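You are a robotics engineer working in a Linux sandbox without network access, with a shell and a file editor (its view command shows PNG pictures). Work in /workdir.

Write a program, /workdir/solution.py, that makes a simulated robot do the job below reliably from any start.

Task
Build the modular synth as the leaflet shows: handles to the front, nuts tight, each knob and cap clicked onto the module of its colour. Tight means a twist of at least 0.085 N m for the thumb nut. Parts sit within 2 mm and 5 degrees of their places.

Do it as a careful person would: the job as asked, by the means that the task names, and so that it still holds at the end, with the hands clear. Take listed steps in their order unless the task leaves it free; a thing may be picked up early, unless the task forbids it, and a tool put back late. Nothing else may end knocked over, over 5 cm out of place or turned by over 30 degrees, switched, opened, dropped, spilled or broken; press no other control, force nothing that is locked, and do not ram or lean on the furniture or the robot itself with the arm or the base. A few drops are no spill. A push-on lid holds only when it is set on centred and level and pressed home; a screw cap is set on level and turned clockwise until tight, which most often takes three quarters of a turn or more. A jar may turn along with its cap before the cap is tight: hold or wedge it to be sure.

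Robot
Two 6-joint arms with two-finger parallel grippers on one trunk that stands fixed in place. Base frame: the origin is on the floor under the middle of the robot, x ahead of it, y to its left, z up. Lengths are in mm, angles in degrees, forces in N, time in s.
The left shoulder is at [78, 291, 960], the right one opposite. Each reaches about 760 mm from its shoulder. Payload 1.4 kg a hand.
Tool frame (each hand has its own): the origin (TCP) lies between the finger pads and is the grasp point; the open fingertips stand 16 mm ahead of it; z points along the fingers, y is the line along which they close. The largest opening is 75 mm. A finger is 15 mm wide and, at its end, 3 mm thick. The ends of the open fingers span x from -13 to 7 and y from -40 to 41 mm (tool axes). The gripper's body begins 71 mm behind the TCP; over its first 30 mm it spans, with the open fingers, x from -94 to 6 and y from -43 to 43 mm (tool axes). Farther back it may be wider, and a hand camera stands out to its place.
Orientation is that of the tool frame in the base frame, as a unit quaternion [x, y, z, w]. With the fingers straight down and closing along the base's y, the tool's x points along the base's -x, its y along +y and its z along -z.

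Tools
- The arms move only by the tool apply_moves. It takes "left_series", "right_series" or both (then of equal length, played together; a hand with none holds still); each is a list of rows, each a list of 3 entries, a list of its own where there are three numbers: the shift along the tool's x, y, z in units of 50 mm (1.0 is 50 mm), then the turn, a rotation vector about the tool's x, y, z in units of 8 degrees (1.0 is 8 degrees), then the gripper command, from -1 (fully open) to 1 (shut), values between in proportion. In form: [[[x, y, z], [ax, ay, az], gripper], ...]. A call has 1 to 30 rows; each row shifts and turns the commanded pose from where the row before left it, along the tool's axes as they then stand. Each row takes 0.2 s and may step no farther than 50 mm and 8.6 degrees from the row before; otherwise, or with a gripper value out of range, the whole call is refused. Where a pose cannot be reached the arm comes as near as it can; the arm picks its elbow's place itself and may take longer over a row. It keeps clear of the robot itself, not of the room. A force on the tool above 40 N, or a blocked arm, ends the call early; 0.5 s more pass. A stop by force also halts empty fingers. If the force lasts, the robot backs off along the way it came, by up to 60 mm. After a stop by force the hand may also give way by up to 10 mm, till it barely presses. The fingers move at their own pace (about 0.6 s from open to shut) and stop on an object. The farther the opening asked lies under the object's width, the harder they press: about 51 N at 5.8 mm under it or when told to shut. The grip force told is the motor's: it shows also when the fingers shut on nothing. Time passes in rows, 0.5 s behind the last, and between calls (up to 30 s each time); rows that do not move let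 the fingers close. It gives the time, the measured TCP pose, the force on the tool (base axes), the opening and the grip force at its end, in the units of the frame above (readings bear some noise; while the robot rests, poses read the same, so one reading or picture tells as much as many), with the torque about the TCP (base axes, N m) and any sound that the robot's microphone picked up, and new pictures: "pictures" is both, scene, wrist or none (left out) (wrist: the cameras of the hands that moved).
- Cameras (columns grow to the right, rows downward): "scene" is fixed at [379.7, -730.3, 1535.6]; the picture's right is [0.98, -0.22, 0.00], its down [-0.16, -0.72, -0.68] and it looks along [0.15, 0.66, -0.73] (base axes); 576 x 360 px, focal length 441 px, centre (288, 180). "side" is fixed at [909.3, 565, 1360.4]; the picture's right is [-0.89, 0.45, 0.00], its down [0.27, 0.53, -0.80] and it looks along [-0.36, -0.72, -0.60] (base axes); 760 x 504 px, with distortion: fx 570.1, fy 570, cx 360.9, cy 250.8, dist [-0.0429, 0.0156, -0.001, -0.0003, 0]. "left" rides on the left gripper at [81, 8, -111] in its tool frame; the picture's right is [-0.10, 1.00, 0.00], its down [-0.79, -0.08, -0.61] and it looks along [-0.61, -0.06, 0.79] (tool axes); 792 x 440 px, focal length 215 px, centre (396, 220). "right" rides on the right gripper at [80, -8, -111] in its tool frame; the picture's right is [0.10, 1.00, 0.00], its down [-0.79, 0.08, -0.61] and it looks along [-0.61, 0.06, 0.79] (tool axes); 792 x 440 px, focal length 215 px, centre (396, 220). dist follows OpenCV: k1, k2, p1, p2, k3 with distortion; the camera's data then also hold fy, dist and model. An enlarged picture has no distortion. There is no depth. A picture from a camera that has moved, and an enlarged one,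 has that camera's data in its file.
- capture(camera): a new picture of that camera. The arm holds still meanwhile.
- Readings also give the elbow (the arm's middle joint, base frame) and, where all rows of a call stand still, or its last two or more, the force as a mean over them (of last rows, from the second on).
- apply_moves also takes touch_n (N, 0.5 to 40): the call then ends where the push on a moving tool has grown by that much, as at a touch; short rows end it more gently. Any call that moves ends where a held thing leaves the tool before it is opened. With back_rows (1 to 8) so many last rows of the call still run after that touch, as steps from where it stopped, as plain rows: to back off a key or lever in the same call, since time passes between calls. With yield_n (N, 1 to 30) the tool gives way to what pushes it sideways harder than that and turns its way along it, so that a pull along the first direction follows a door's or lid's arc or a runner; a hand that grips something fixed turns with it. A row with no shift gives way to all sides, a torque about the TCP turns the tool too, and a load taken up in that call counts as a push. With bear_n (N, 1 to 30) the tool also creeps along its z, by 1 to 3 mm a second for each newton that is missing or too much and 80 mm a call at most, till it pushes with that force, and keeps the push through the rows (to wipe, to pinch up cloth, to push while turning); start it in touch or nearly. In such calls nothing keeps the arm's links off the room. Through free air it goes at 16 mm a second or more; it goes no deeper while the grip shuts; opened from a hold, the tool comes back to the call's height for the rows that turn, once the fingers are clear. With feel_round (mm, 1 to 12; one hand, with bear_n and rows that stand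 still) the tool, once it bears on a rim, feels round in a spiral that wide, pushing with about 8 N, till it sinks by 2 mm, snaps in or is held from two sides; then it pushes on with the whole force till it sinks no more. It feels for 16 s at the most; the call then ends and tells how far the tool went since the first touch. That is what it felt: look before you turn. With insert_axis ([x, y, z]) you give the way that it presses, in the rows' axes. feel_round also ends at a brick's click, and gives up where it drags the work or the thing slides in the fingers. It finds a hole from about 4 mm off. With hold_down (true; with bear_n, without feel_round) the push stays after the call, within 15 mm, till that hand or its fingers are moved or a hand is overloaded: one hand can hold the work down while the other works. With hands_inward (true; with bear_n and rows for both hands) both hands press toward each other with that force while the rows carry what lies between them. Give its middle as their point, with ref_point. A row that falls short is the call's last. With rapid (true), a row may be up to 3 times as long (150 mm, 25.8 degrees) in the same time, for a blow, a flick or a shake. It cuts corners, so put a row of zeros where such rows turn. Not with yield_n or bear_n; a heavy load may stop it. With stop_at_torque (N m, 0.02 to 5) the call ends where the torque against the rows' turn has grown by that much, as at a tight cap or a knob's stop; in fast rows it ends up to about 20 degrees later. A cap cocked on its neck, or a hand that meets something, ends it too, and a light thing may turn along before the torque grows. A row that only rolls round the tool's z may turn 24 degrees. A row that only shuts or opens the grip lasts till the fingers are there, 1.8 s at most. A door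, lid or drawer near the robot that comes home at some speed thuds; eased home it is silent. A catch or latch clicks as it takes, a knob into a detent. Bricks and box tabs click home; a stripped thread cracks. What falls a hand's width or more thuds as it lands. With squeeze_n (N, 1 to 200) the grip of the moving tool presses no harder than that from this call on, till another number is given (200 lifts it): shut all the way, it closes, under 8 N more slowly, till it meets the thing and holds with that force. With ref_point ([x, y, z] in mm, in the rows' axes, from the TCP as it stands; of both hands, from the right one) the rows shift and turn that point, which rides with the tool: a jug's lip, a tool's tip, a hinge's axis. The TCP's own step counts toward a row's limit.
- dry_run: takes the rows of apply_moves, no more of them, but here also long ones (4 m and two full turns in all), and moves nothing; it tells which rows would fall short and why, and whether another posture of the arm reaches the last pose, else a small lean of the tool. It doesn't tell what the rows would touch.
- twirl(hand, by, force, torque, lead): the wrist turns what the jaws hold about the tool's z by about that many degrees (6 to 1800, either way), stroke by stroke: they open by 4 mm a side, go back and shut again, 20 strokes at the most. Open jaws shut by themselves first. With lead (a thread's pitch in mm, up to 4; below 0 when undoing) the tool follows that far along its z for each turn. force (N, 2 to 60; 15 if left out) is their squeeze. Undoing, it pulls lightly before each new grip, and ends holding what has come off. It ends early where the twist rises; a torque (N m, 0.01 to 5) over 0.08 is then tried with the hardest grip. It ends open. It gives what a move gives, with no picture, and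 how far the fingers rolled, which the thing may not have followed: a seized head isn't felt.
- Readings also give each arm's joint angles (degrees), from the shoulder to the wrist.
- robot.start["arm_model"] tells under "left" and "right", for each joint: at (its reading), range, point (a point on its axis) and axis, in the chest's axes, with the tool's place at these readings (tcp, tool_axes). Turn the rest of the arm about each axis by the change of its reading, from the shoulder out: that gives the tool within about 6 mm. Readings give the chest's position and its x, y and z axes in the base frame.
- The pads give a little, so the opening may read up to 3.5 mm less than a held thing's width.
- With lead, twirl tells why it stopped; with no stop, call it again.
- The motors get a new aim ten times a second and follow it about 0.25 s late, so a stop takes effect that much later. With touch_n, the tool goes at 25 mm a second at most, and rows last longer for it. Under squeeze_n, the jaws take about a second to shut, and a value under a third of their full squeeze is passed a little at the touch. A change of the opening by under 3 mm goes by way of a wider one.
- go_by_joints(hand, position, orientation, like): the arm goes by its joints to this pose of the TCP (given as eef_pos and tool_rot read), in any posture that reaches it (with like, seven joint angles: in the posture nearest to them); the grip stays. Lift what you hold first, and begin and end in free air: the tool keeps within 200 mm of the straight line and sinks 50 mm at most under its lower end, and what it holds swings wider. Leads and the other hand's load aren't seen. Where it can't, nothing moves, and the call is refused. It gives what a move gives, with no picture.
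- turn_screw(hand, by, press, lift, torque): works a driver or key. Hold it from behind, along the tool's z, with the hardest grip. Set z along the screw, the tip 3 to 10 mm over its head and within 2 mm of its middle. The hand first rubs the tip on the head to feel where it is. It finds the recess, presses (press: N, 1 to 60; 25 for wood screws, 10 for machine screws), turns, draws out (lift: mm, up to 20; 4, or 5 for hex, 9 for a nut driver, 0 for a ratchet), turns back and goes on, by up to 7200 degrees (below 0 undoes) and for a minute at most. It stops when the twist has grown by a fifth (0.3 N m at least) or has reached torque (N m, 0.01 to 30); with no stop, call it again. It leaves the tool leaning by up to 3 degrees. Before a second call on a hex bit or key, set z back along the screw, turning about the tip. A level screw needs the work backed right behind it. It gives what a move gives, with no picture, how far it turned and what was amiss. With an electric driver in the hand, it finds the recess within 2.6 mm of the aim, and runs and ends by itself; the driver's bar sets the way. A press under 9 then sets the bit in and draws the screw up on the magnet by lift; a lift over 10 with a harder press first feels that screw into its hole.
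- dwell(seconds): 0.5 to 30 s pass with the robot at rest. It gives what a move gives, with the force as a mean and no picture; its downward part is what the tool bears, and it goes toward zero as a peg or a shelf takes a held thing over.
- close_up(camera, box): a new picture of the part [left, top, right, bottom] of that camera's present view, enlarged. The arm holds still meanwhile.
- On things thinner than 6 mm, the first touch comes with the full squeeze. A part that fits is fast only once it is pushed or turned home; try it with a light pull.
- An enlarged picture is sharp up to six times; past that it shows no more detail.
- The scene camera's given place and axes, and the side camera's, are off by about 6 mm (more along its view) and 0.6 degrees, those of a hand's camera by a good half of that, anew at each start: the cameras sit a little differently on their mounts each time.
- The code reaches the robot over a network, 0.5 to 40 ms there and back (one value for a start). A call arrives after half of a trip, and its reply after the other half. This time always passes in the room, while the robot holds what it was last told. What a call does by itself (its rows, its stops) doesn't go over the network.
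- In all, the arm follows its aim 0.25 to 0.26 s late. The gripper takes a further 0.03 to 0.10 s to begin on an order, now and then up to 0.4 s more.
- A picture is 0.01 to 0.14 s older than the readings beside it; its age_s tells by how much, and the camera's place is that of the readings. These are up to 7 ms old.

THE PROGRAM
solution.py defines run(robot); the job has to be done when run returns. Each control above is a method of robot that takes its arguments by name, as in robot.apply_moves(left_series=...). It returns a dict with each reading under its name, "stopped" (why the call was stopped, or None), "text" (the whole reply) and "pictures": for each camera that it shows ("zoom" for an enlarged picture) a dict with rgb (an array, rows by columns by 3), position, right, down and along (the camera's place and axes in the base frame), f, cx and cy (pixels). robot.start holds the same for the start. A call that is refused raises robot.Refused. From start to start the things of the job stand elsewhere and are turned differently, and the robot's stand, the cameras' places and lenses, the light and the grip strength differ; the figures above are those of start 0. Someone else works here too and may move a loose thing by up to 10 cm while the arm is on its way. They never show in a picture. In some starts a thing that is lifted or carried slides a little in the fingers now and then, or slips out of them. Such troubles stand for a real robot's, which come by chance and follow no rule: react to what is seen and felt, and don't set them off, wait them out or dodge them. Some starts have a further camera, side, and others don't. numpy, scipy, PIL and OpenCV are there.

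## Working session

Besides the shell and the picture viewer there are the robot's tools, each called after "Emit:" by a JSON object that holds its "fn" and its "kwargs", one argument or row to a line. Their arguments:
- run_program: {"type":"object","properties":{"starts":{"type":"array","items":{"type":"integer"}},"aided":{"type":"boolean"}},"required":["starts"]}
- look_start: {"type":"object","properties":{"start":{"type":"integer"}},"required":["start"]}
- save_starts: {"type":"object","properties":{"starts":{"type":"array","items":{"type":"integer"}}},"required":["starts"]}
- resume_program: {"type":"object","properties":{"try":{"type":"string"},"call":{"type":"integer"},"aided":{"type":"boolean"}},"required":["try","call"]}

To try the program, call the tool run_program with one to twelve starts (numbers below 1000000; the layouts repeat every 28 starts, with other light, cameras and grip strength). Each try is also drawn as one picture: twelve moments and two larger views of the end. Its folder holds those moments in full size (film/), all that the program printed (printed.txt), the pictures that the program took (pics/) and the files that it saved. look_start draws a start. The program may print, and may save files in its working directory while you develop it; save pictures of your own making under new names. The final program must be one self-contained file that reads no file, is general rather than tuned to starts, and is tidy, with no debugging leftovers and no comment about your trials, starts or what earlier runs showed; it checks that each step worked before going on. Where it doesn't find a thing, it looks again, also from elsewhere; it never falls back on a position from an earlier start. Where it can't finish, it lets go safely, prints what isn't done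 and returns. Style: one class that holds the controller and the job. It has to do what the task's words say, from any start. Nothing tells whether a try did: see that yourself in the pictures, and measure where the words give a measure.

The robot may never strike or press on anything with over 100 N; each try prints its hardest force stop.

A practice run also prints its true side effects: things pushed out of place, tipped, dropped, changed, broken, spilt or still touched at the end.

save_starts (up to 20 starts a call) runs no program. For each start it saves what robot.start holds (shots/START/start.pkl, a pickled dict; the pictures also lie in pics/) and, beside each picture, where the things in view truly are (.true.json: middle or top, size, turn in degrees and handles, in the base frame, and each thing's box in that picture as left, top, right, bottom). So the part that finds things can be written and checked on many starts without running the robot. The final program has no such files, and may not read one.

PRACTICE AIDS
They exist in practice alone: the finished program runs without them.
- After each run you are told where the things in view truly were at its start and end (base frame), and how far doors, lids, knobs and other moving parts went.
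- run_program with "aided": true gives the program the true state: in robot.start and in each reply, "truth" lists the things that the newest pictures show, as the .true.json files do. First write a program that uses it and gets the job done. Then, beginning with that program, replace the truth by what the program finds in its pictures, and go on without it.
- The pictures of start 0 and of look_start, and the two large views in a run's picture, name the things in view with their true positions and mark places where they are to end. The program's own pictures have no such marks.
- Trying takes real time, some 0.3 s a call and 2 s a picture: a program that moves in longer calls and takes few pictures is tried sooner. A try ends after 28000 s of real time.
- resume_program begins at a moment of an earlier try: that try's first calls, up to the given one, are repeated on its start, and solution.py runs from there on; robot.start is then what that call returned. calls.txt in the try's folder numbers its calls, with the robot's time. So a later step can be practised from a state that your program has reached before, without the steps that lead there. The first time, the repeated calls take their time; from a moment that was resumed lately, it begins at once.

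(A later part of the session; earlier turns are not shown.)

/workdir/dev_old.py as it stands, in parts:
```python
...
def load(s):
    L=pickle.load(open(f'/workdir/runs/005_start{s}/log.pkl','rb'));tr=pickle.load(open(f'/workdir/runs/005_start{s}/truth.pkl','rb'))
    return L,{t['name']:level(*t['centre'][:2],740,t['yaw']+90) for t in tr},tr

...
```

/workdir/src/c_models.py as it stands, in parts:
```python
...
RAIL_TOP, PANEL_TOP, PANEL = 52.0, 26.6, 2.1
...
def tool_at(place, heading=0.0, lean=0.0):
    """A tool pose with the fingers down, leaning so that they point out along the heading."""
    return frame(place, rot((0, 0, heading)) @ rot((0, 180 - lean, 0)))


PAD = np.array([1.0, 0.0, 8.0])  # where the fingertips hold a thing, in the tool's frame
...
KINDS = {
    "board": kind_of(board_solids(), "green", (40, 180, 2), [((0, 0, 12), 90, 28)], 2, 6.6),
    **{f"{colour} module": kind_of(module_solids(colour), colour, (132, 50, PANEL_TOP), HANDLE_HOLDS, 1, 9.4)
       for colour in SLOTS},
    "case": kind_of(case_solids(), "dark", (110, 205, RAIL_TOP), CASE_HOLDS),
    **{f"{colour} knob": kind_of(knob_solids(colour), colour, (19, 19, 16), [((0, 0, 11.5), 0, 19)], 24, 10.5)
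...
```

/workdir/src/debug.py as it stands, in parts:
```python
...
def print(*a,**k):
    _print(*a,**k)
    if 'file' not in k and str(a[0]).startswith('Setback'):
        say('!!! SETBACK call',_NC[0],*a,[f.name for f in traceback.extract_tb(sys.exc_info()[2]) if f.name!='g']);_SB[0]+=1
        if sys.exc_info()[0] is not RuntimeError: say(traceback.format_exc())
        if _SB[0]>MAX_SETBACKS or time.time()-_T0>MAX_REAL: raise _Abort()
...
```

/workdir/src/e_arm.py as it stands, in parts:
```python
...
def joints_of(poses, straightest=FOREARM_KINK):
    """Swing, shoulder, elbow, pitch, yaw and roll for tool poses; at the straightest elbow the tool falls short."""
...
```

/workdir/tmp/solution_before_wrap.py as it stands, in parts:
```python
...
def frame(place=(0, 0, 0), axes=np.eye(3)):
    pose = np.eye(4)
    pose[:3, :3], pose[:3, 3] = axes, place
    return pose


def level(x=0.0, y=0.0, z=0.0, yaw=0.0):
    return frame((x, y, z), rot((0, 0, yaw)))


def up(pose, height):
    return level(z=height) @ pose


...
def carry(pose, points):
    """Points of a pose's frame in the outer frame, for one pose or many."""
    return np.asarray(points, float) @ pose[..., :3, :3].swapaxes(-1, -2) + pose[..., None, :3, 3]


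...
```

```bash
cd /workdir && cp solution.py tmp/solution_run034.py && cat src/debug.py mk.sh res.py; cat dev.py | head -80
```

```text
# ================= DEV ONLY
import pickle, traceback, time, os, sys, zlib, base64
np.set_printoptions(precision=2,suppress=True,linewidth=220)
_OUT=open('o.txt','w'); _LOGF=open('log.pkl','wb'); _N=[0]; _B=[None]; _T0=time.time(); _CALLS=[]; _NC=[0]
def say(*a):
    print(f"{_B[0].reading['clock']:.0f}" if _B[0] else '',*a,file=_OUT); _OUT.flush()
def p6(T): return np.r_[T[:3,3],turn_of(T)].round(1)
def hl(T): return f"{T[:3,3].round()} h{np.degrees(np.arctan2(-T[0,1],T[1,1])):.0f} l{-np.degrees(np.arcsin(np.clip(T[2,0],-1,1))):.0f}"
def _pack(v):
    return dict(png=cv2.imencode('.jpg',v.rgb,[cv2.IMWRITE_JPEG_QUALITY,92,cv2.IMWRITE_JPEG_SAMPLING_FACTOR,cv2.IMWRITE_JPEG_SAMPLING_FACTOR_444])[1],f=v.f,centre=v.centre)
def _log(**e):
    pickle.dump(e,_LOGF);_LOGF.flush();_N[0]+=1
def _wrap(name,before=None,after=None):
    if not hasattr(SynthBuilder,name): return
    f=getattr(SynthBuilder,name)
    def g(self,*a,**k):
        _B[0]=self
        if before: before(self,*a,**k)
        r=f(self,*a,**k)
        if after: after(self,r,*a,**k)
        return r
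    setattr(SynthBuilder,name,g)
def _match(self,fit,arm,thing,*a,**k):
    guess,_,S=self.expect(arm,thing);cam=self.where(arm.camera);st=gap(fit.pose,guess)
    say(f'  #{_N[0]}',arm.hand[0],_nm(thing),'' if fit.good else 'BAD',f'sh {fit.share:.2f} n {fit.seen:.0f} sur {np.sqrt(st@inv(S)@st):.1f}','d',gap(cam@fit.pose,cam@guess).round(1))
    views=[m[0] for m in fit.marks] or [_V[0]]
    _log(t=self.reading['clock'],hand=arm.hand,name=thing.name,views=[_pack(v) for v in views],marks=[(i,pixels(m[0],carry(fit.pose,m[1].points)).astype(np.float32),m[3]) for i,m in enumerate(fit.marks)],pose=fit.pose,guess=guess,S=S,cam=cam,tool=self.where(arm.tool),width=self.width(arm),share=fit.share,good=fit.good,held=arm.held is thing,angles=arm.angles,aim=arm.aim,
        others=[(o.name,self.where(o)) for o in self.known(thing)],table=self.table.local[2,3])
_wrap('match',after=_match)
_V=[None]
_wrap('close_up',after=lambda s,r,*a,**k:_V.__setitem__(0,r))
def _fa(s,arm,view,height):
    if not hasattr(view,'logged'):
        view.logged=1;say(f'  #{_N[0]} wide',arm.hand)
        _log(hand=arm.hand,name='wide',views=[{**_pack(view),'png':cv2.imencode('.png',view.rgb)[1]}],marks=[],share=0,cam=s.where(arm.camera),table=s.table.local[2,3],open=np.packbits(view.open))
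_wrap('from_above',_fa)
def _take(s,r,reply):
    if reply.get('stopped'): say('STOPPED',reply['stopped'])
    if reply.get('heard'): say('HEARD',reply['heard'])
_wrap('take',after=_take)
def _send(s,r,arm,*a,**k):
    h=arm.hand;R=s.reading
    _CALLS.append(dict(t=R['clock'],hand=h,aim=arm.aim.copy(),q=arm.angles.copy(),w=np.r_[R[h+'_contact_force'],R[h+'_torque']],width=R[h+'_grip_width'],tool=s.where(arm.tool)))
_wrap('send',after=_send)
def state(b,arm,tag=''):
    r=b.reading;h=arm.hand
    say(tag,h[0],hl(b.where(arm.tool)),'F',r[h+'_contact_force'],'Tz',r[h+'_torque'][2],'w',r[h+'_grip_width'],'elb',arm.angles[2].round())
def pic(b,arm,points,tag,margin=10):
    v=b.close_up(arm,carry(inv(b.where(arm.camera)),points),margin);say(f'  #{_N[0]} pic',tag)
    _log(hand=arm.hand,name=tag,views=[_pack(v)],marks=[],share=0)
def chart(b):
    z=b.table.local[2,3];im=np.dstack([np.clip(b.clutter-z,0,100)*2+55*(b.clutter>z+1),b.bare*90+b.lane*50,np.clip(b.terrain()-z,0,70)*2+100*b.covered()]).astype(np.uint8)[::-1,::-1]
    say(f'  #{_N[0]} chart');_log(hand='',name='chart',views=[dict(png=cv2.imencode('.png',im)[1])],marks=[],share=0)
def _kinds(t): return [KINDS[t.name],*TIPPED.get(t.name,[])]
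def _nm(t): return t.name+('' if not t.kind or t.kind.righting is None else '~'+str([id(k) for k in _kinds(t)].index(id(t.kind))))
def checkpoint(b,*a,**k):
    for arm in b.arms: arm.lens.rgb=arm.lens.smooth=None;arm.tool.shape=None
    for t in b.kit: t.ki=[id(k) for k in _kinds(t)].index(id(t.kind));t.kind=t.shape=None
    open(f'ck{_NC[0]}.pkl','wb').write(zlib.compress(pickle.dumps({k:v for k,v in b.__dict__.items() if k!='robot'}),1))
    for t in b.kit: t.kind=_kinds(t)[getattr(t,'ki',0)];t.shape=t.kind.shape
    say('CHECKPOINT call',_NC[0],f'real {time.time()-_T0:.0f}')
def _survey(b,r,*a,**k):
    chart(b);say('SURVEY',[(t.name,*b.where(t)[:2,3].round().astype(int).tolist(),round(yaw_of(b.where(t)))) for t in b.known() if t.parent is b.table],'MISSING',[t.name for t in b.kit if b.missing(t)],'z',b.table.local[2,3].round(1))
_wrap('survey',after=_survey)
_wrap('read_lettering',after=lambda s,r,*a:say('  front',round(s.best_look_at_wall,2),round(yaw_of(s.case.local))))
_wrap('plan',after=lambda s,r,t,*a,**k:say('PLAN',t.name,s.where(t)[:2,3].round(),f'{r.cost:.1f}',r.arm.hand,hl(s.where(t)@r.grip.pose),'rest',None if r.rest is None else p6(r.rest)))
_wrap('plan_case',after=lambda s,r,*a:say('PLAN CASE',f'{r.cost:.1f}',p6(s.where(s.case)),'->',p6(r.place),r.arm and (r.arm.hand,hl(r.grip.pose))))
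_wrap('plan_strokes',after=lambda s,r,n:say('STROKES',r[0].hand,len(r[1]),hl(s.where(n)@r[1][0])))
_wrap('grasp',after=lambda s,r,arm,t,g:(state(s,arm,'grasped '+_nm(t).replace(' knob~','~')),say('   in hand',gap(inv(t.local),g.pose).round(1))))
_wrap('lower',after=lambda s,r,arm,at,*a,**k:state(s,arm,f'lowered {r:.1f} {gap(s.where(arm.tool),at)[:2].round(1)}'))
_M=[0]
_wrap('last_stroke',lambda s,*a:_M.__setitem__(0,len(_CALLS)),lambda s,r,arm,tools,tw,*a:say('LAST',r,f'{tw:.2f}',' '.join(f"{yaw_of(c['tool']@inv(tools[0])):.1f}:{c['w'][5]*100:.0f}" for c in _CALLS[_M[0]:])))
_wrap('stroke',after=lambda s,r,arm,*a,**k:state(s,arm,f'stroke {_CALLS[-2]["w"][5]} {"T" if r is None else "-"} {hl(_CALLS[-2]["tool"]).split("]")[1]} w {_CALLS[-2]["width"]} z {[t.part for t in s.steps if t.part and not t.done][-1].local[2,3]-54:.1f} case {p6(s.case.local)[[0,1,5]]}'))
_wrap('press',after=lambda s,r,arm,*a,**k:state(s,arm,f'press {a}'))
_wrap('misfit',after=lambda s,r,*a,**k:r[0]<20 and say('   misfit',r.round(1)))
_wrap('mount',lambda s,step:(checkpoint(s),say('=== MOUNT',step.name,step.seat[:2,3])))
_wrap('place_case',lambda s:(checkpoint(s),say('=== CASE')))
class _Abort(BaseException): pass
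_SB=[0];MAX_SETBACKS=10;MAX_REAL=4200;_print=print
def print(*a,**k):
    _print(*a,**k)
    if 'file' not in k and str(a[0]).startswith('Setback'):
        say('!!! SETBACK call',_NC[0],*a,[f.name for f in traceback.extract_tb(sys.exc_info()[2]) if f.name!='g']);_SB[0]+=1
        if sys.exc_info()[0] is not RuntimeError: say(traceback.format_exc())
        if _SB[0]>MAX_SETBACKS or time.time()-_T0>MAX_REAL: raise _Abort()
class _Robot:
    def __init__(s,r): s.r=r
    def __getattr__(s,n):
        v=getattr(s.r,n)
        if n in('start','Refused'): return v
        def f(*a,**k):
            _NC[0]+=1;return v(*a,**k)
        return f
def run(robot):
    try:
        if 'RESUME' in globals():
            b=SynthBuilder.__new__(SynthBuilder);b.__dict__.update(pickle.loads(zlib.decompress(base64.b64decode(RESUME))));b.robot=_Robot(robot);_NC[0]=RESUME_CALL
            for t in b.kit: t.kind=_kinds(t)[getattr(t,'ki',0)];t.shape=t.kind.shape
            SynthBuilder.get_ready=lambda s:None
            if any(s.done for s in b.steps) or RESUME_PLACED: SynthBuilder.place_case=lambda s:None
        else: b=SynthBuilder(_Robot(robot))
        _B[0]=b
        experiment(b) if 'experiment' in globals() else b.build()
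    except _Abort: say('ABORT')
    except Exception:
        say(traceback.format_exc()); print(traceback.format_exc()[-600:])
    finally:
        say('END calls',_NC[0],f'real {time.time()-_T0:.0f}');pickle.dump(_CALLS,open('calls.pkl','wb'))
#!/bin/bash
# mk.sh [experiment files]: dev build
cd /workdir; cat src/[a-w]_*.py src/debug.py "$@" > solution.py; python -c "import ast;ast.parse(open('solution.py').read())"
import sys,base64
from lv import rundir
# res.py RUN CALL [placed] -> tmp/res.py
open('/workdir/tmp/res.py','w').write(f"\nRESUME={base64.b64encode(open(rundir(sys.argv[1])+f'/ck{sys.argv[2]}.pkl','rb').read())!r}\nRESUME_CALL={sys.argv[2]}\nRESUME_PLACED={len(sys.argv)>3}\n")
import zlib,pickle,sys,glob,json,time,os
sys.path.insert(0,'/workdir')
from lv import sheet,label,getlog,rundir
if os.path.exists('/workdir/tmp/a.png'): os.remove('/workdir/tmp/a.png')
open('/workdir/tmp/all.py','w').write(''.join(open(f).read() for f in sorted(glob.glob('/workdir/src/[a-w]_*.py'))))
exec(compile(open('/workdir/tmp/all.py').read(),'/workdir/tmp/all.py','exec'))
np.set_printoptions(precision=2,suppress=True,linewidth=200)
def draw(view,fit,im=None,k=1):
    if im is None: im=cv2.resize(view.rgb,None,fx=k,fy=k,interpolation=cv2.INTER_CUBIC)
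    for v,line,off,hit in fit.marks:
        if v is not view: continue
        P=(pixels(view,carry(fit.pose,line.points))+.5)*k-.5
        for p,h in zip(P,hit): cv2.circle(im,tuple(int(round(a*16)) for a in p),12,(0,255,0) if h else (255,0,255),-1,cv2.LINE_AA,4)
    return im
def unpack(v):
    return view_of(dict(rgb=cv2.imdecode(v['png'],1),f=v['f'],cx=v['centre'][0]+.5,cy=v['centre'][1]+.5))
def blockers_of(e):
    B=inv(e['cam']);T=B@e['tool']
    return [(PALM,T,.8)]+[(FINGERS[s],T@level(y=s*e['width']/2),.8) for s in (1,-1)]+[(KINDS[n].shape,B@P,-.3) for n,P in e['others']]
def ck(run,n=None):
    fs=sorted(glob.glob(rundir(run)+'/ck*.pkl'),key=lambda f:int(f.split('ck')[-1][:-4]))
    b=SynthBuilder.__new__(SynthBuilder);b.__dict__.update(pickle.loads(zlib.decompress(open(fs[0] if n is None else rundir(run)+f'/ck{n}.pkl','rb').read())))
    for t in b.kit: t.kind=[KINDS[t.name],*TIPPED.get(t.name,[])][getattr(t,"ki",0)];t.shape=t.kind.shape
    return b
def p6(T): return np.r_[T[:3,3],turn_of(T)].round(1)
def hl(T): return f"{T[:3,3].round()} h{np.degrees(np.arctan2(-T[0,1],T[1,1])):.0f} l{-np.degrees(np.arcsin(np.clip(T[2,0],-1,1))):.0f}"
def truth_of(s):
    seen={}
    for f in glob.glob(f'/workdir/shots/{s}/**/*.true.json',recursive=True):
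        for t in json.load(open(f))['things']: seen[(t['name'],tuple(t['centre']))]=t
    return list(seen.values())
def scene_of(e):
    P=e['cam']@e['guess'];B=inv(e['cam']);T=B@e['tool'];parts=[];bl=[(PALM,T,.8)]+[(FINGERS[s],T@level(y=s*e['width']/2),.8) for s in (1,-1)]
    for n,Q in e['others']:
        seats=[s for nn,h,s in LEAFLET if nn==n and h=='case']
        loc=inv(P)@Q;K=KINDS[n]
        held=min(norm((Q@g.pose)[:3,3]-e['tool'][:3,3]) for g in K.grips)<9 and e['width']<K.grips[0].width+2
        if e['name']=='case' and not K.small and seats and norm(loc[:3,3]-seats[0][:3,3])<3: parts.append((K.shape,loc))
        elif norm(Q[:3,3]-P[:3,3])<60+K.shape.size+KINDS[e['name']].shape.size: bl.append((K.shape,B@Q,2.5 if held else -.3))
    return joined([(KINDS[e['name']].shape,np.eye(4))]+parts),bl
```

View /workdir/runs/034_start26/film.png

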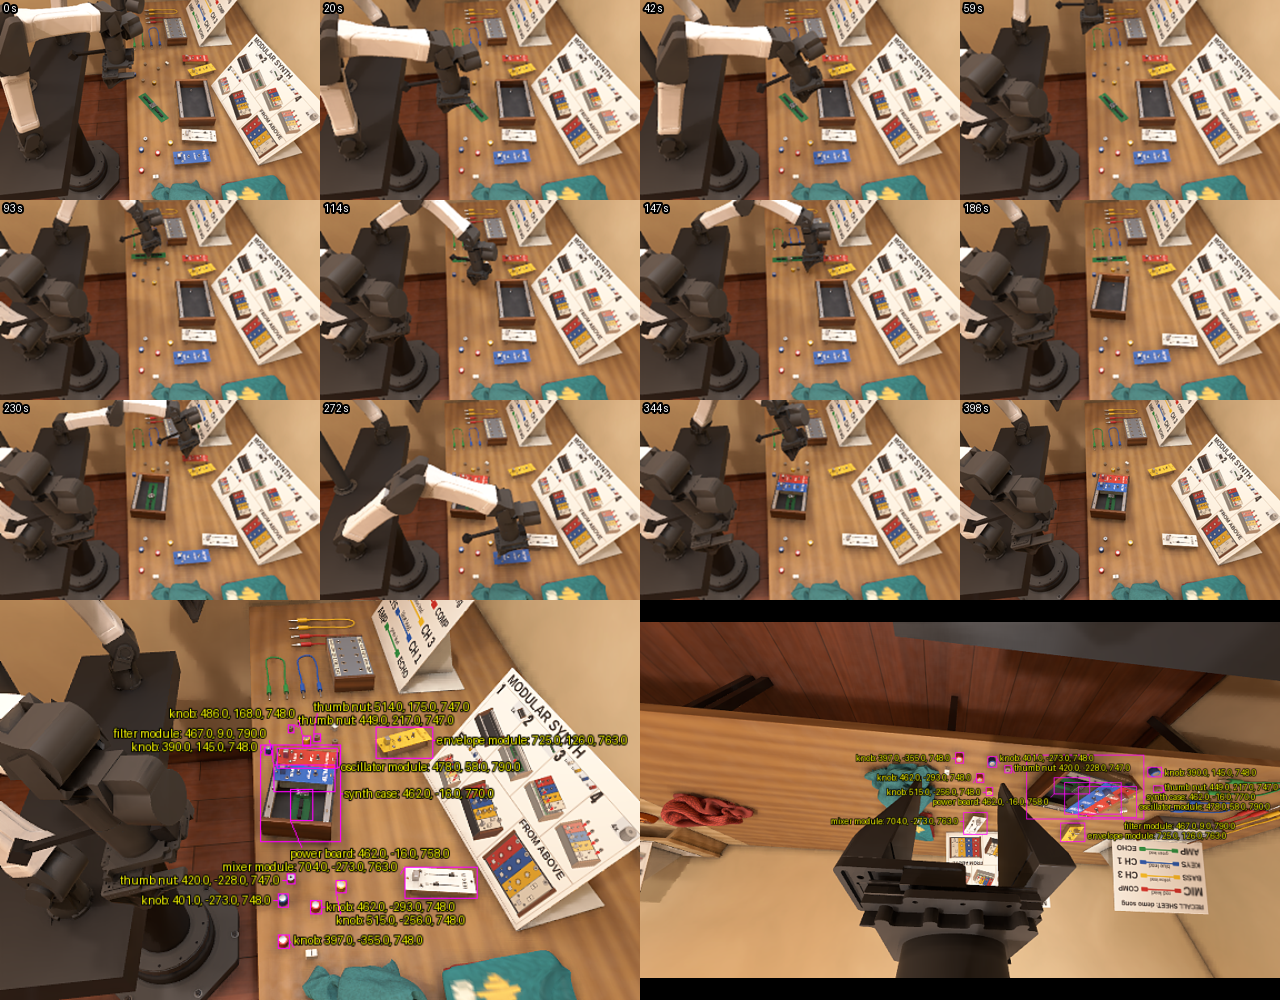

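View /workdir/runs/034_start6053/film.png

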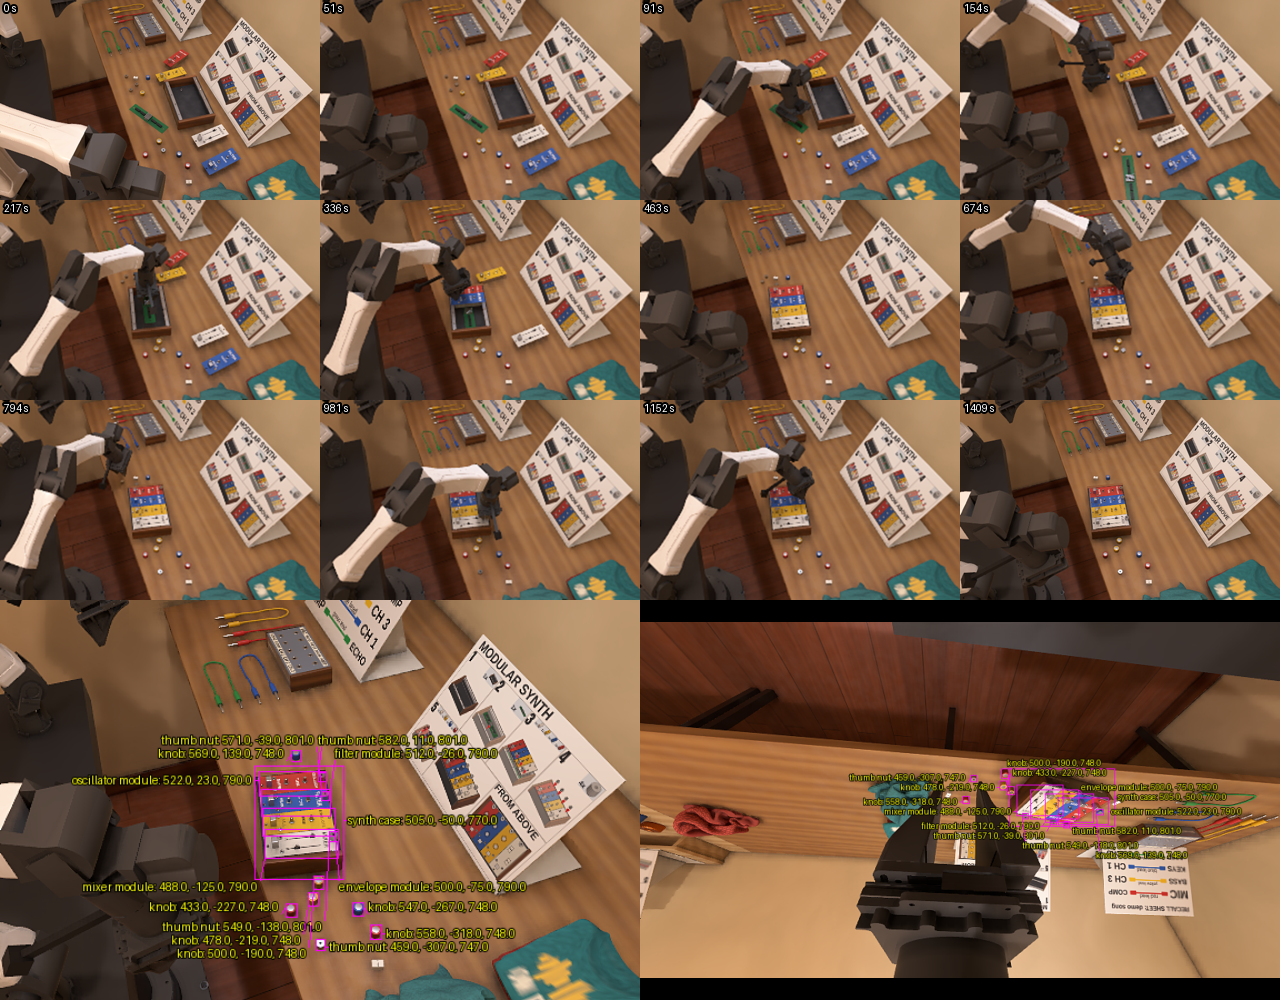

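```bash
cd /workdir; cat > tmp/seq.py <<'EOF'
import sys,glob,cv2,numpy as np,os
d=sys.argv[1];a,b=int(sys.argv[2]),int(sys.argv[3]);step=int(sys.argv[4]) if len(sys.argv)>4 else 1
f=sorted(glob.glob(f'runs/{d}/pics/*.png'),key=lambda p:int(os.path.basename(p).split('_')[0]))
f=[p for p in f if a<=int(os.path.basename(p).split('_')[0])<=b][::step]
t=[]
for p in f:
    i=cv2.resize(cv2.imread(p),(495,275));cv2.putText(i,os.path.basename(p),(5,20),0,0.6,(255,255,255),2);t.append(i)
while len(t)%4:t.append(0*t[0])
cv2.imwrite('tmp/a.png',np.vstack([np.hstack(t[k:k+4]) for k in range(0,len(t),4)]));print(len(f))
EOF
grep capture runs/034_start6053/calls.txt | tr '\n' ';'; ls runs/034_start6053/pics | grep -v zoom | grep png | sort -n | tr '\n' ' '; echo; ls runs/034_start6053/pics | grep png | sort -n | tail -50 | tr '\n' ' '; tail -75 runs/034_start6053/calls.txt | tr '\n' ';'
```

```text
18 22.4 s capture;37 35.9 s capture;67 55.6 s capture;104 62.0 s capture;112 66.7 s capture;748 783.5 s capture;1075 1328.8 s capture;1085 1342.3 s capture;1095 1355.0 s capture;1105 1367.4 s capture;1115 1379.7 s capture;1125 1392.3 s capture;000_left.png 000_right.png 000_scene.png 000_side.png 021_right.png 042_right.png 075_left.png 113_left.png 122_left.png 799_right.png 1136_right.png 1146_right.png 1157_right.png 1167_right.png 1177_right.png 1187_right.png 
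1071_zoom.png 1074_zoom.png 1077_zoom.png 1080_zoom.png 1083_zoom.png 1086_zoom.png 1089_zoom.png 1092_zoom.png 1096_zoom.png 1099_zoom.png 1102_zoom.png 1105_zoom.png 1107_zoom.png 1109_zoom.png 1111_zoom.png 1113_zoom.png 1127_zoom.png 1128_zoom.png 1129_zoom.png 1130_zoom.png 1136_right.png 1137_zoom.png 1138_zoom.png 1139_zoom.png 1140_zoom.png 1146_right.png 1147_zoom.png 1148_zoom.png 1149_zoom.png 1150_zoom.png 1157_right.png 1158_zoom.png 1159_zoom.png 1160_zoom.png 1161_zoom.png 1167_right.png 1168_zoom.png 1169_zoom.png 1170_zoom.png 1171_zoom.png 1177_right.png 1178_zoom.png 1179_zoom.png 1180_zoom.png 1181_zoom.png 1187_right.png 1188_zoom.png 1189_zoom.png 1190_zoom.png 1191_zoom.png 1060 1310.7 s apply_moves;1061 1311.8 s apply_moves;1062 1312.5 s apply_moves;1063 1314.3 s apply_moves;1064 1316.0 s apply_moves;1065 1317.3 s apply_moves;1066 1317.4 s close_up;1067 1317.4 s close_up;1068 1317.5 s close_up;1069 1319.1 s close_up;1070 1321.6 s apply_moves;1071 1322.6 s apply_moves;1072 1324.3 s apply_moves;1073 1325.6 s apply_moves;1074 1328.8 s apply_moves;1075 1328.8 s capture;1076 1329.3 s close_up;1077 1331.2 s close_up;1078 1331.2 s close_up;1079 1331.3 s close_up;1080 1336.0 s apply_moves;1081 1337.7 s apply_moves;1082 1339.5 s apply_moves;1083 1340.8 s apply_moves;1084 1342.3 s apply_moves;1085 1342.3 s capture;1086 1342.8 s close_up;1087 1344.4 s close_up;1088 1344.5 s close_up;1089 1344.5 s close_up;1090 1349.3 s apply_moves;1091 1350.2 s apply_moves;1092 1351.9 s apply_moves;1093 1353.2 s apply_moves;1094 1355.0 s apply_moves;1095 1355.0 s capture;1096 1355.4 s close_up;1097 1357.2 s close_up;1098 1357.2 s close_up;1099 1357.2 s close_up;1100 1361.8 s apply_moves;1101 1362.8 s apply_moves;1102 1364.5 s apply_moves;1103 1365.8 s apply_moves;1104 1367.4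 s apply_moves;1105 1367.4 s capture;1106 1367.8 s close_up;1107 1369.7 s close_up;1108 1369.8 s close_up;1109 1369.8 s close_up;1110 1374.1 s apply_moves;1111 1375.0 s apply_moves;1112 1376.8 s apply_moves;1113 1378.1 s apply_moves;1114 1379.6 s apply_moves;1115 1379.7 s capture;1116 1380.0 s close_up;1117 1381.8 s close_up;1118 1381.9 s close_up;1119 1381.9 s close_up;1120 1386.3 s apply_moves;1121 1387.5 s apply_moves;1122 1389.2 s apply_moves;1123 1390.5 s apply_moves;1124 1392.3 s apply_moves;1125 1392.3 s capture;1126 1392.7 s close_up;1127 1394.6 s close_up;1128 1394.6 s close_up;1129 1394.7 s close_up;1130 1399.7 s apply_moves;1131 1400.6 s apply_moves;1132 1402.3 s apply_moves;1133 1403.6 s apply_moves;1134 1409.2 s apply_moves;
```

```bash
cd /workdir && cat > tmp/reach.py <<'EOF'
exec(open('/workdir/dev.py').read())
K=KINDS['yellow module']
for (x,y,t,side) in [(725,126,-75,1),(711,216,-96,1),(735,201,-65,1),(704,-273,-100,-1),(670,65,-90,1)]:
    P=level(x,y,740,t+90);foot=frame([60,300*side,960])
    print(x,y,t,'handle',carry(P,[[-47,0,0]])[0].round(),'dist',norm((inv(foot)@P@level(-47))[:2,3]).round())
    for lean in range(28,72,4):
        T=inv(foot)@P@tool_at((-47,0,PANEL_TOP+13),0,lean)@frame(-PAD)
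        print('  ',lean,joints_of(T).round(),joints_of(up(T,45)).round())
EOF
python tmp/reach.py; python - <<'EOF'
import pickle,glob
s=pickle.load(open('/workdir/shots/0/start.pkl','rb'))
print(s['arm_model']['left'])
EOF
```

```text
725 126 -75 handle [680. 114. 740.] dist 647.0
   28 [-19.  84.  14.  59.  15.  31.] [-19.  79.  14.  63.  15.  31.]
   32 [-19.  84.  14.  55.  17.  30.] [-19.  79.  14.  60.  17.  30.]
   36 [-20.  85.  14.  51.  20.  30.] [-20.  80.  14.  56.  20.  30.]
   40 [-21.  85.  14.  47.  22.  29.] [-21.  80.  14.  52.  22.  29.]
   44 [-21.  77.  33.  33.  24.  28.] [-21.  76.  24.  42.  24.  28.]
   48 [-22.  72.  46.  21.  27.  27.] [-22.  68.  42.  28.  27.  27.]
   52 [-23.  68.  54.  12.  29.  25.] [-23.  64.  52.  18.  29.  25.]
   56 [-23.  67.  61.   3.  31.  24.] [-23.  62.  60.   9.  31.  24.]
   60 [-24.  66.  66.  -5.  33.  22.] [-24.  60.  66.   0.  33.  22.]
   64 [-24.  65.  71. -14.  35.  20.] [-24.  59.  71.  -8.  35.  20.]
   68 [-25.  65.  74. -22.  37.  17.] [-25.  59.  75. -17.  37.  17.]
711 216 -96 handle [664. 221. 740.] dist 609.0
   28 [-8. 82. 16. 54.  1.  1.] [-8. 78. 14. 60.  1.  1.]
   32 [-8. 69. 44. 35.  1.  1.] [-8. 67. 37. 44.  1.  1.]
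   36 [-8. 64. 56. 24.  1.  1.] [-8. 61. 51. 32.  1.  1.]
   40 [-8. 60. 65. 15.  1.  1.] [-8. 56. 62. 22.  1.  1.]
   44 [-8. 58. 72.  6.  1.  1.] [-8. 53. 70. 13.  1.  1.]
   48 [-8. 56. 79. -3.  1.  1.] [-8. 51. 77.  4.  1.  1.]
   52 [ -8.  55.  84. -11.   1.   1.] [-8. 49. 83. -4.  1.  1.]
   56 [ -8.  54.  89. -19.   2.   1.] [ -8.  48.  88. -12.   2.   1.]
   60 [ -8.  54.  93. -27.   2.   1.] [ -8.  47.  93. -20.   2.   1.]
   64 [ -8.  54.  97. -35.   2.   1.] [ -8.  48.  97. -28.   2.   1.]
   68 [ -8.  55.  99. -43.   2.   1.] [ -8.  48. 100. -36.   2.   1.]
735 201 -65 handle [692. 181. 740.] dist 643.0
   28 [-13.  84.  14.  60.  17.  35.] [-13.  79.  14.  64.  17.  35.]
   32 [-14.  84.  14.  56.  19.  34.] [-14.  79.  14.  61.  19.  34.]
   36 [-14.  84.  14.  52.  22.  34.] [-14.  80.  14.  57.  22.  34.]
   40 [-15.  85.  14.  48.  24.  33.] [-15.  80.  14.  53.  24.  33.]
   44 [-16.  78.  30.  36.  27.  32.] [-16.  81.  14.  49.  27.  32.]
   48 [-17.  72.  43.  24.  30.  31.] [-17.  69.  39.  32.  30.  31.]
   52 [-17.  69.  52.  15.  32.  29.] [-17.  65.  50.  21.  32.  29.]
   56 [-18.  67.  59.   6.  34.  27.] [-18.  63.  58.  12.  34.  27.]
   60 [-19.  66.  65.  -2.  37.  25.] [-19.  61.  64.   4.  37.  25.]
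   64 [-19.  66.  69. -11.  39.  23.] [-19.  60.  69.  -5.  39.  23.]
   68 [-20.  66.  73. -19.  41.  20.] [-20.  60.  73. -14.  41.  20.]
704 -273 -100 handle [ 658. -265.  740.] dist 599.0
   28 [  4.  73.  35.  45.  -7. -13.] [  4.  74.  22.  57.  -7. -13.]
   32 [  5.  66.  50.  33.  -8. -13.] [  5.  64.  44.  41.  -8. -13.]
   36 [  5.  62.  60.  23.  -9. -12.] [  5.  58.  56.  31.  -9. -12.]
   40 [  5.  58.  68.  14. -10. -12.] [  5.  54.  65.  21. -10. -12.]
   44 [  6.  56.  75.   6. -11. -11.] [  6.  51.  73.  13. -11. -11.]
   48 [  6.  54.  81.  -3. -12. -11.] [  6.  49.  80.   4. -12. -11.]
   52 [  6.  53.  87. -11. -13. -10.] [  6.  48.  85.  -4. -13. -10.]
   56 [  7.  53.  91. -19. -14.  -9.] [  7.  47.  90. -12. -14.  -9.]
   60 [  7.  53.  95. -27. -15.  -9.] [  7.  46.  95. -20. -15.  -9.]
   64 [  7.  53.  98. -35. -15.  -8.] [  7.  46.  99. -28. -15.  -8.]
   68 [  8.  54. 101. -43. -16.  -7.] [  8.  47. 102. -36. -16.  -7.]
670 65 -90 handle [623.  65. 740.] dist 610.0
   28 [-24.  83.  14.  57.  11.  22.] [-24.  78.  14.  62.  11.  22.]
   32 [-25.  73.  35.  42.  13.  21.] [-25.  73.  25.  52.  13.  21.]
   36 [-25.  67.  49.  30.  15.  21.] [-25.  64.  44.  38.  15.  21.]
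   40 [-26.  63.  59.  21.  16.  20.] [-26.  59.  55.  28.  16.  20.]
   44 [-26.  60.  67.  12.  18.  20.] [-26.  56.  64.  19.  18.  20.]
   48 [-27.  58.  73.   4.  20.  19.] [-27.  53.  71.  11.  20.  19.]
   52 [-27.  57.  79.  -4.  21.  18.] [-27.  52.  77.   2.  21.  18.]
   56 [-28.  56.  84. -12.  23.  16.] [-28.  50.  83.  -6.  23.  16.]
   60 [-28.  56.  88. -20.  24.  15.] [-28.  50.  87. -14.  24.  15.]
   64 [-29.  56.  91. -28.  26.  14.] [-29.  50.  91. -22.  26.  14.]
   68 [-29.  57.  94. -36.  27.  12.] [-29.  50.  95. -30.  27.  12.]
{'at': [27.52, 9.58, 0.0, 95.29, 74.74, 89.54, 26.94], 'range': [[-148.0, 173.0], [-88.0, 118.0], [0.0, 0.0], [2.0, 175.0], [-88.0, 88.0], [2.0, 178.0], [-118.0, 118.0]], 'point': [[60.0, 300.0, -40.9], [77.7, 290.7, 0.0], [77.7, 290.7, 0.0], [116.7, 270.4, 260.3], [340.4, 153.9, 255.4], [375.9, 135.5, 181.7], [340.9, 153.4, 146.1]], 'axis': [[0.0, 0.0, -1.0], [0.462, 0.8869, 0.0], [0.0, 0.0, 0.0], [0.462, 0.8869, 0.0], [0.462, 0.8869, 0.0], [0.8869, -0.462, 0.0068], [-0.0023, 0.0103, 0.9999]], 'slides': [False, False, False, False, False, False, False], 'tcp': [297.2, 152.5, 15.0], 'tool_axes': [[-0.9999, 0.0101, -0.0024], [0.0101, 0.9999, -0.0102], [0.0023, -0.0103, -0.9999]]}
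```

```bash
cd /workdir && python tmp/seq.py 034_start6053 770 830 && cp tmp/a.png tmp/b.png && python tmp/seq.py 034_start6053 1111 1150
```

```text
30
16
```

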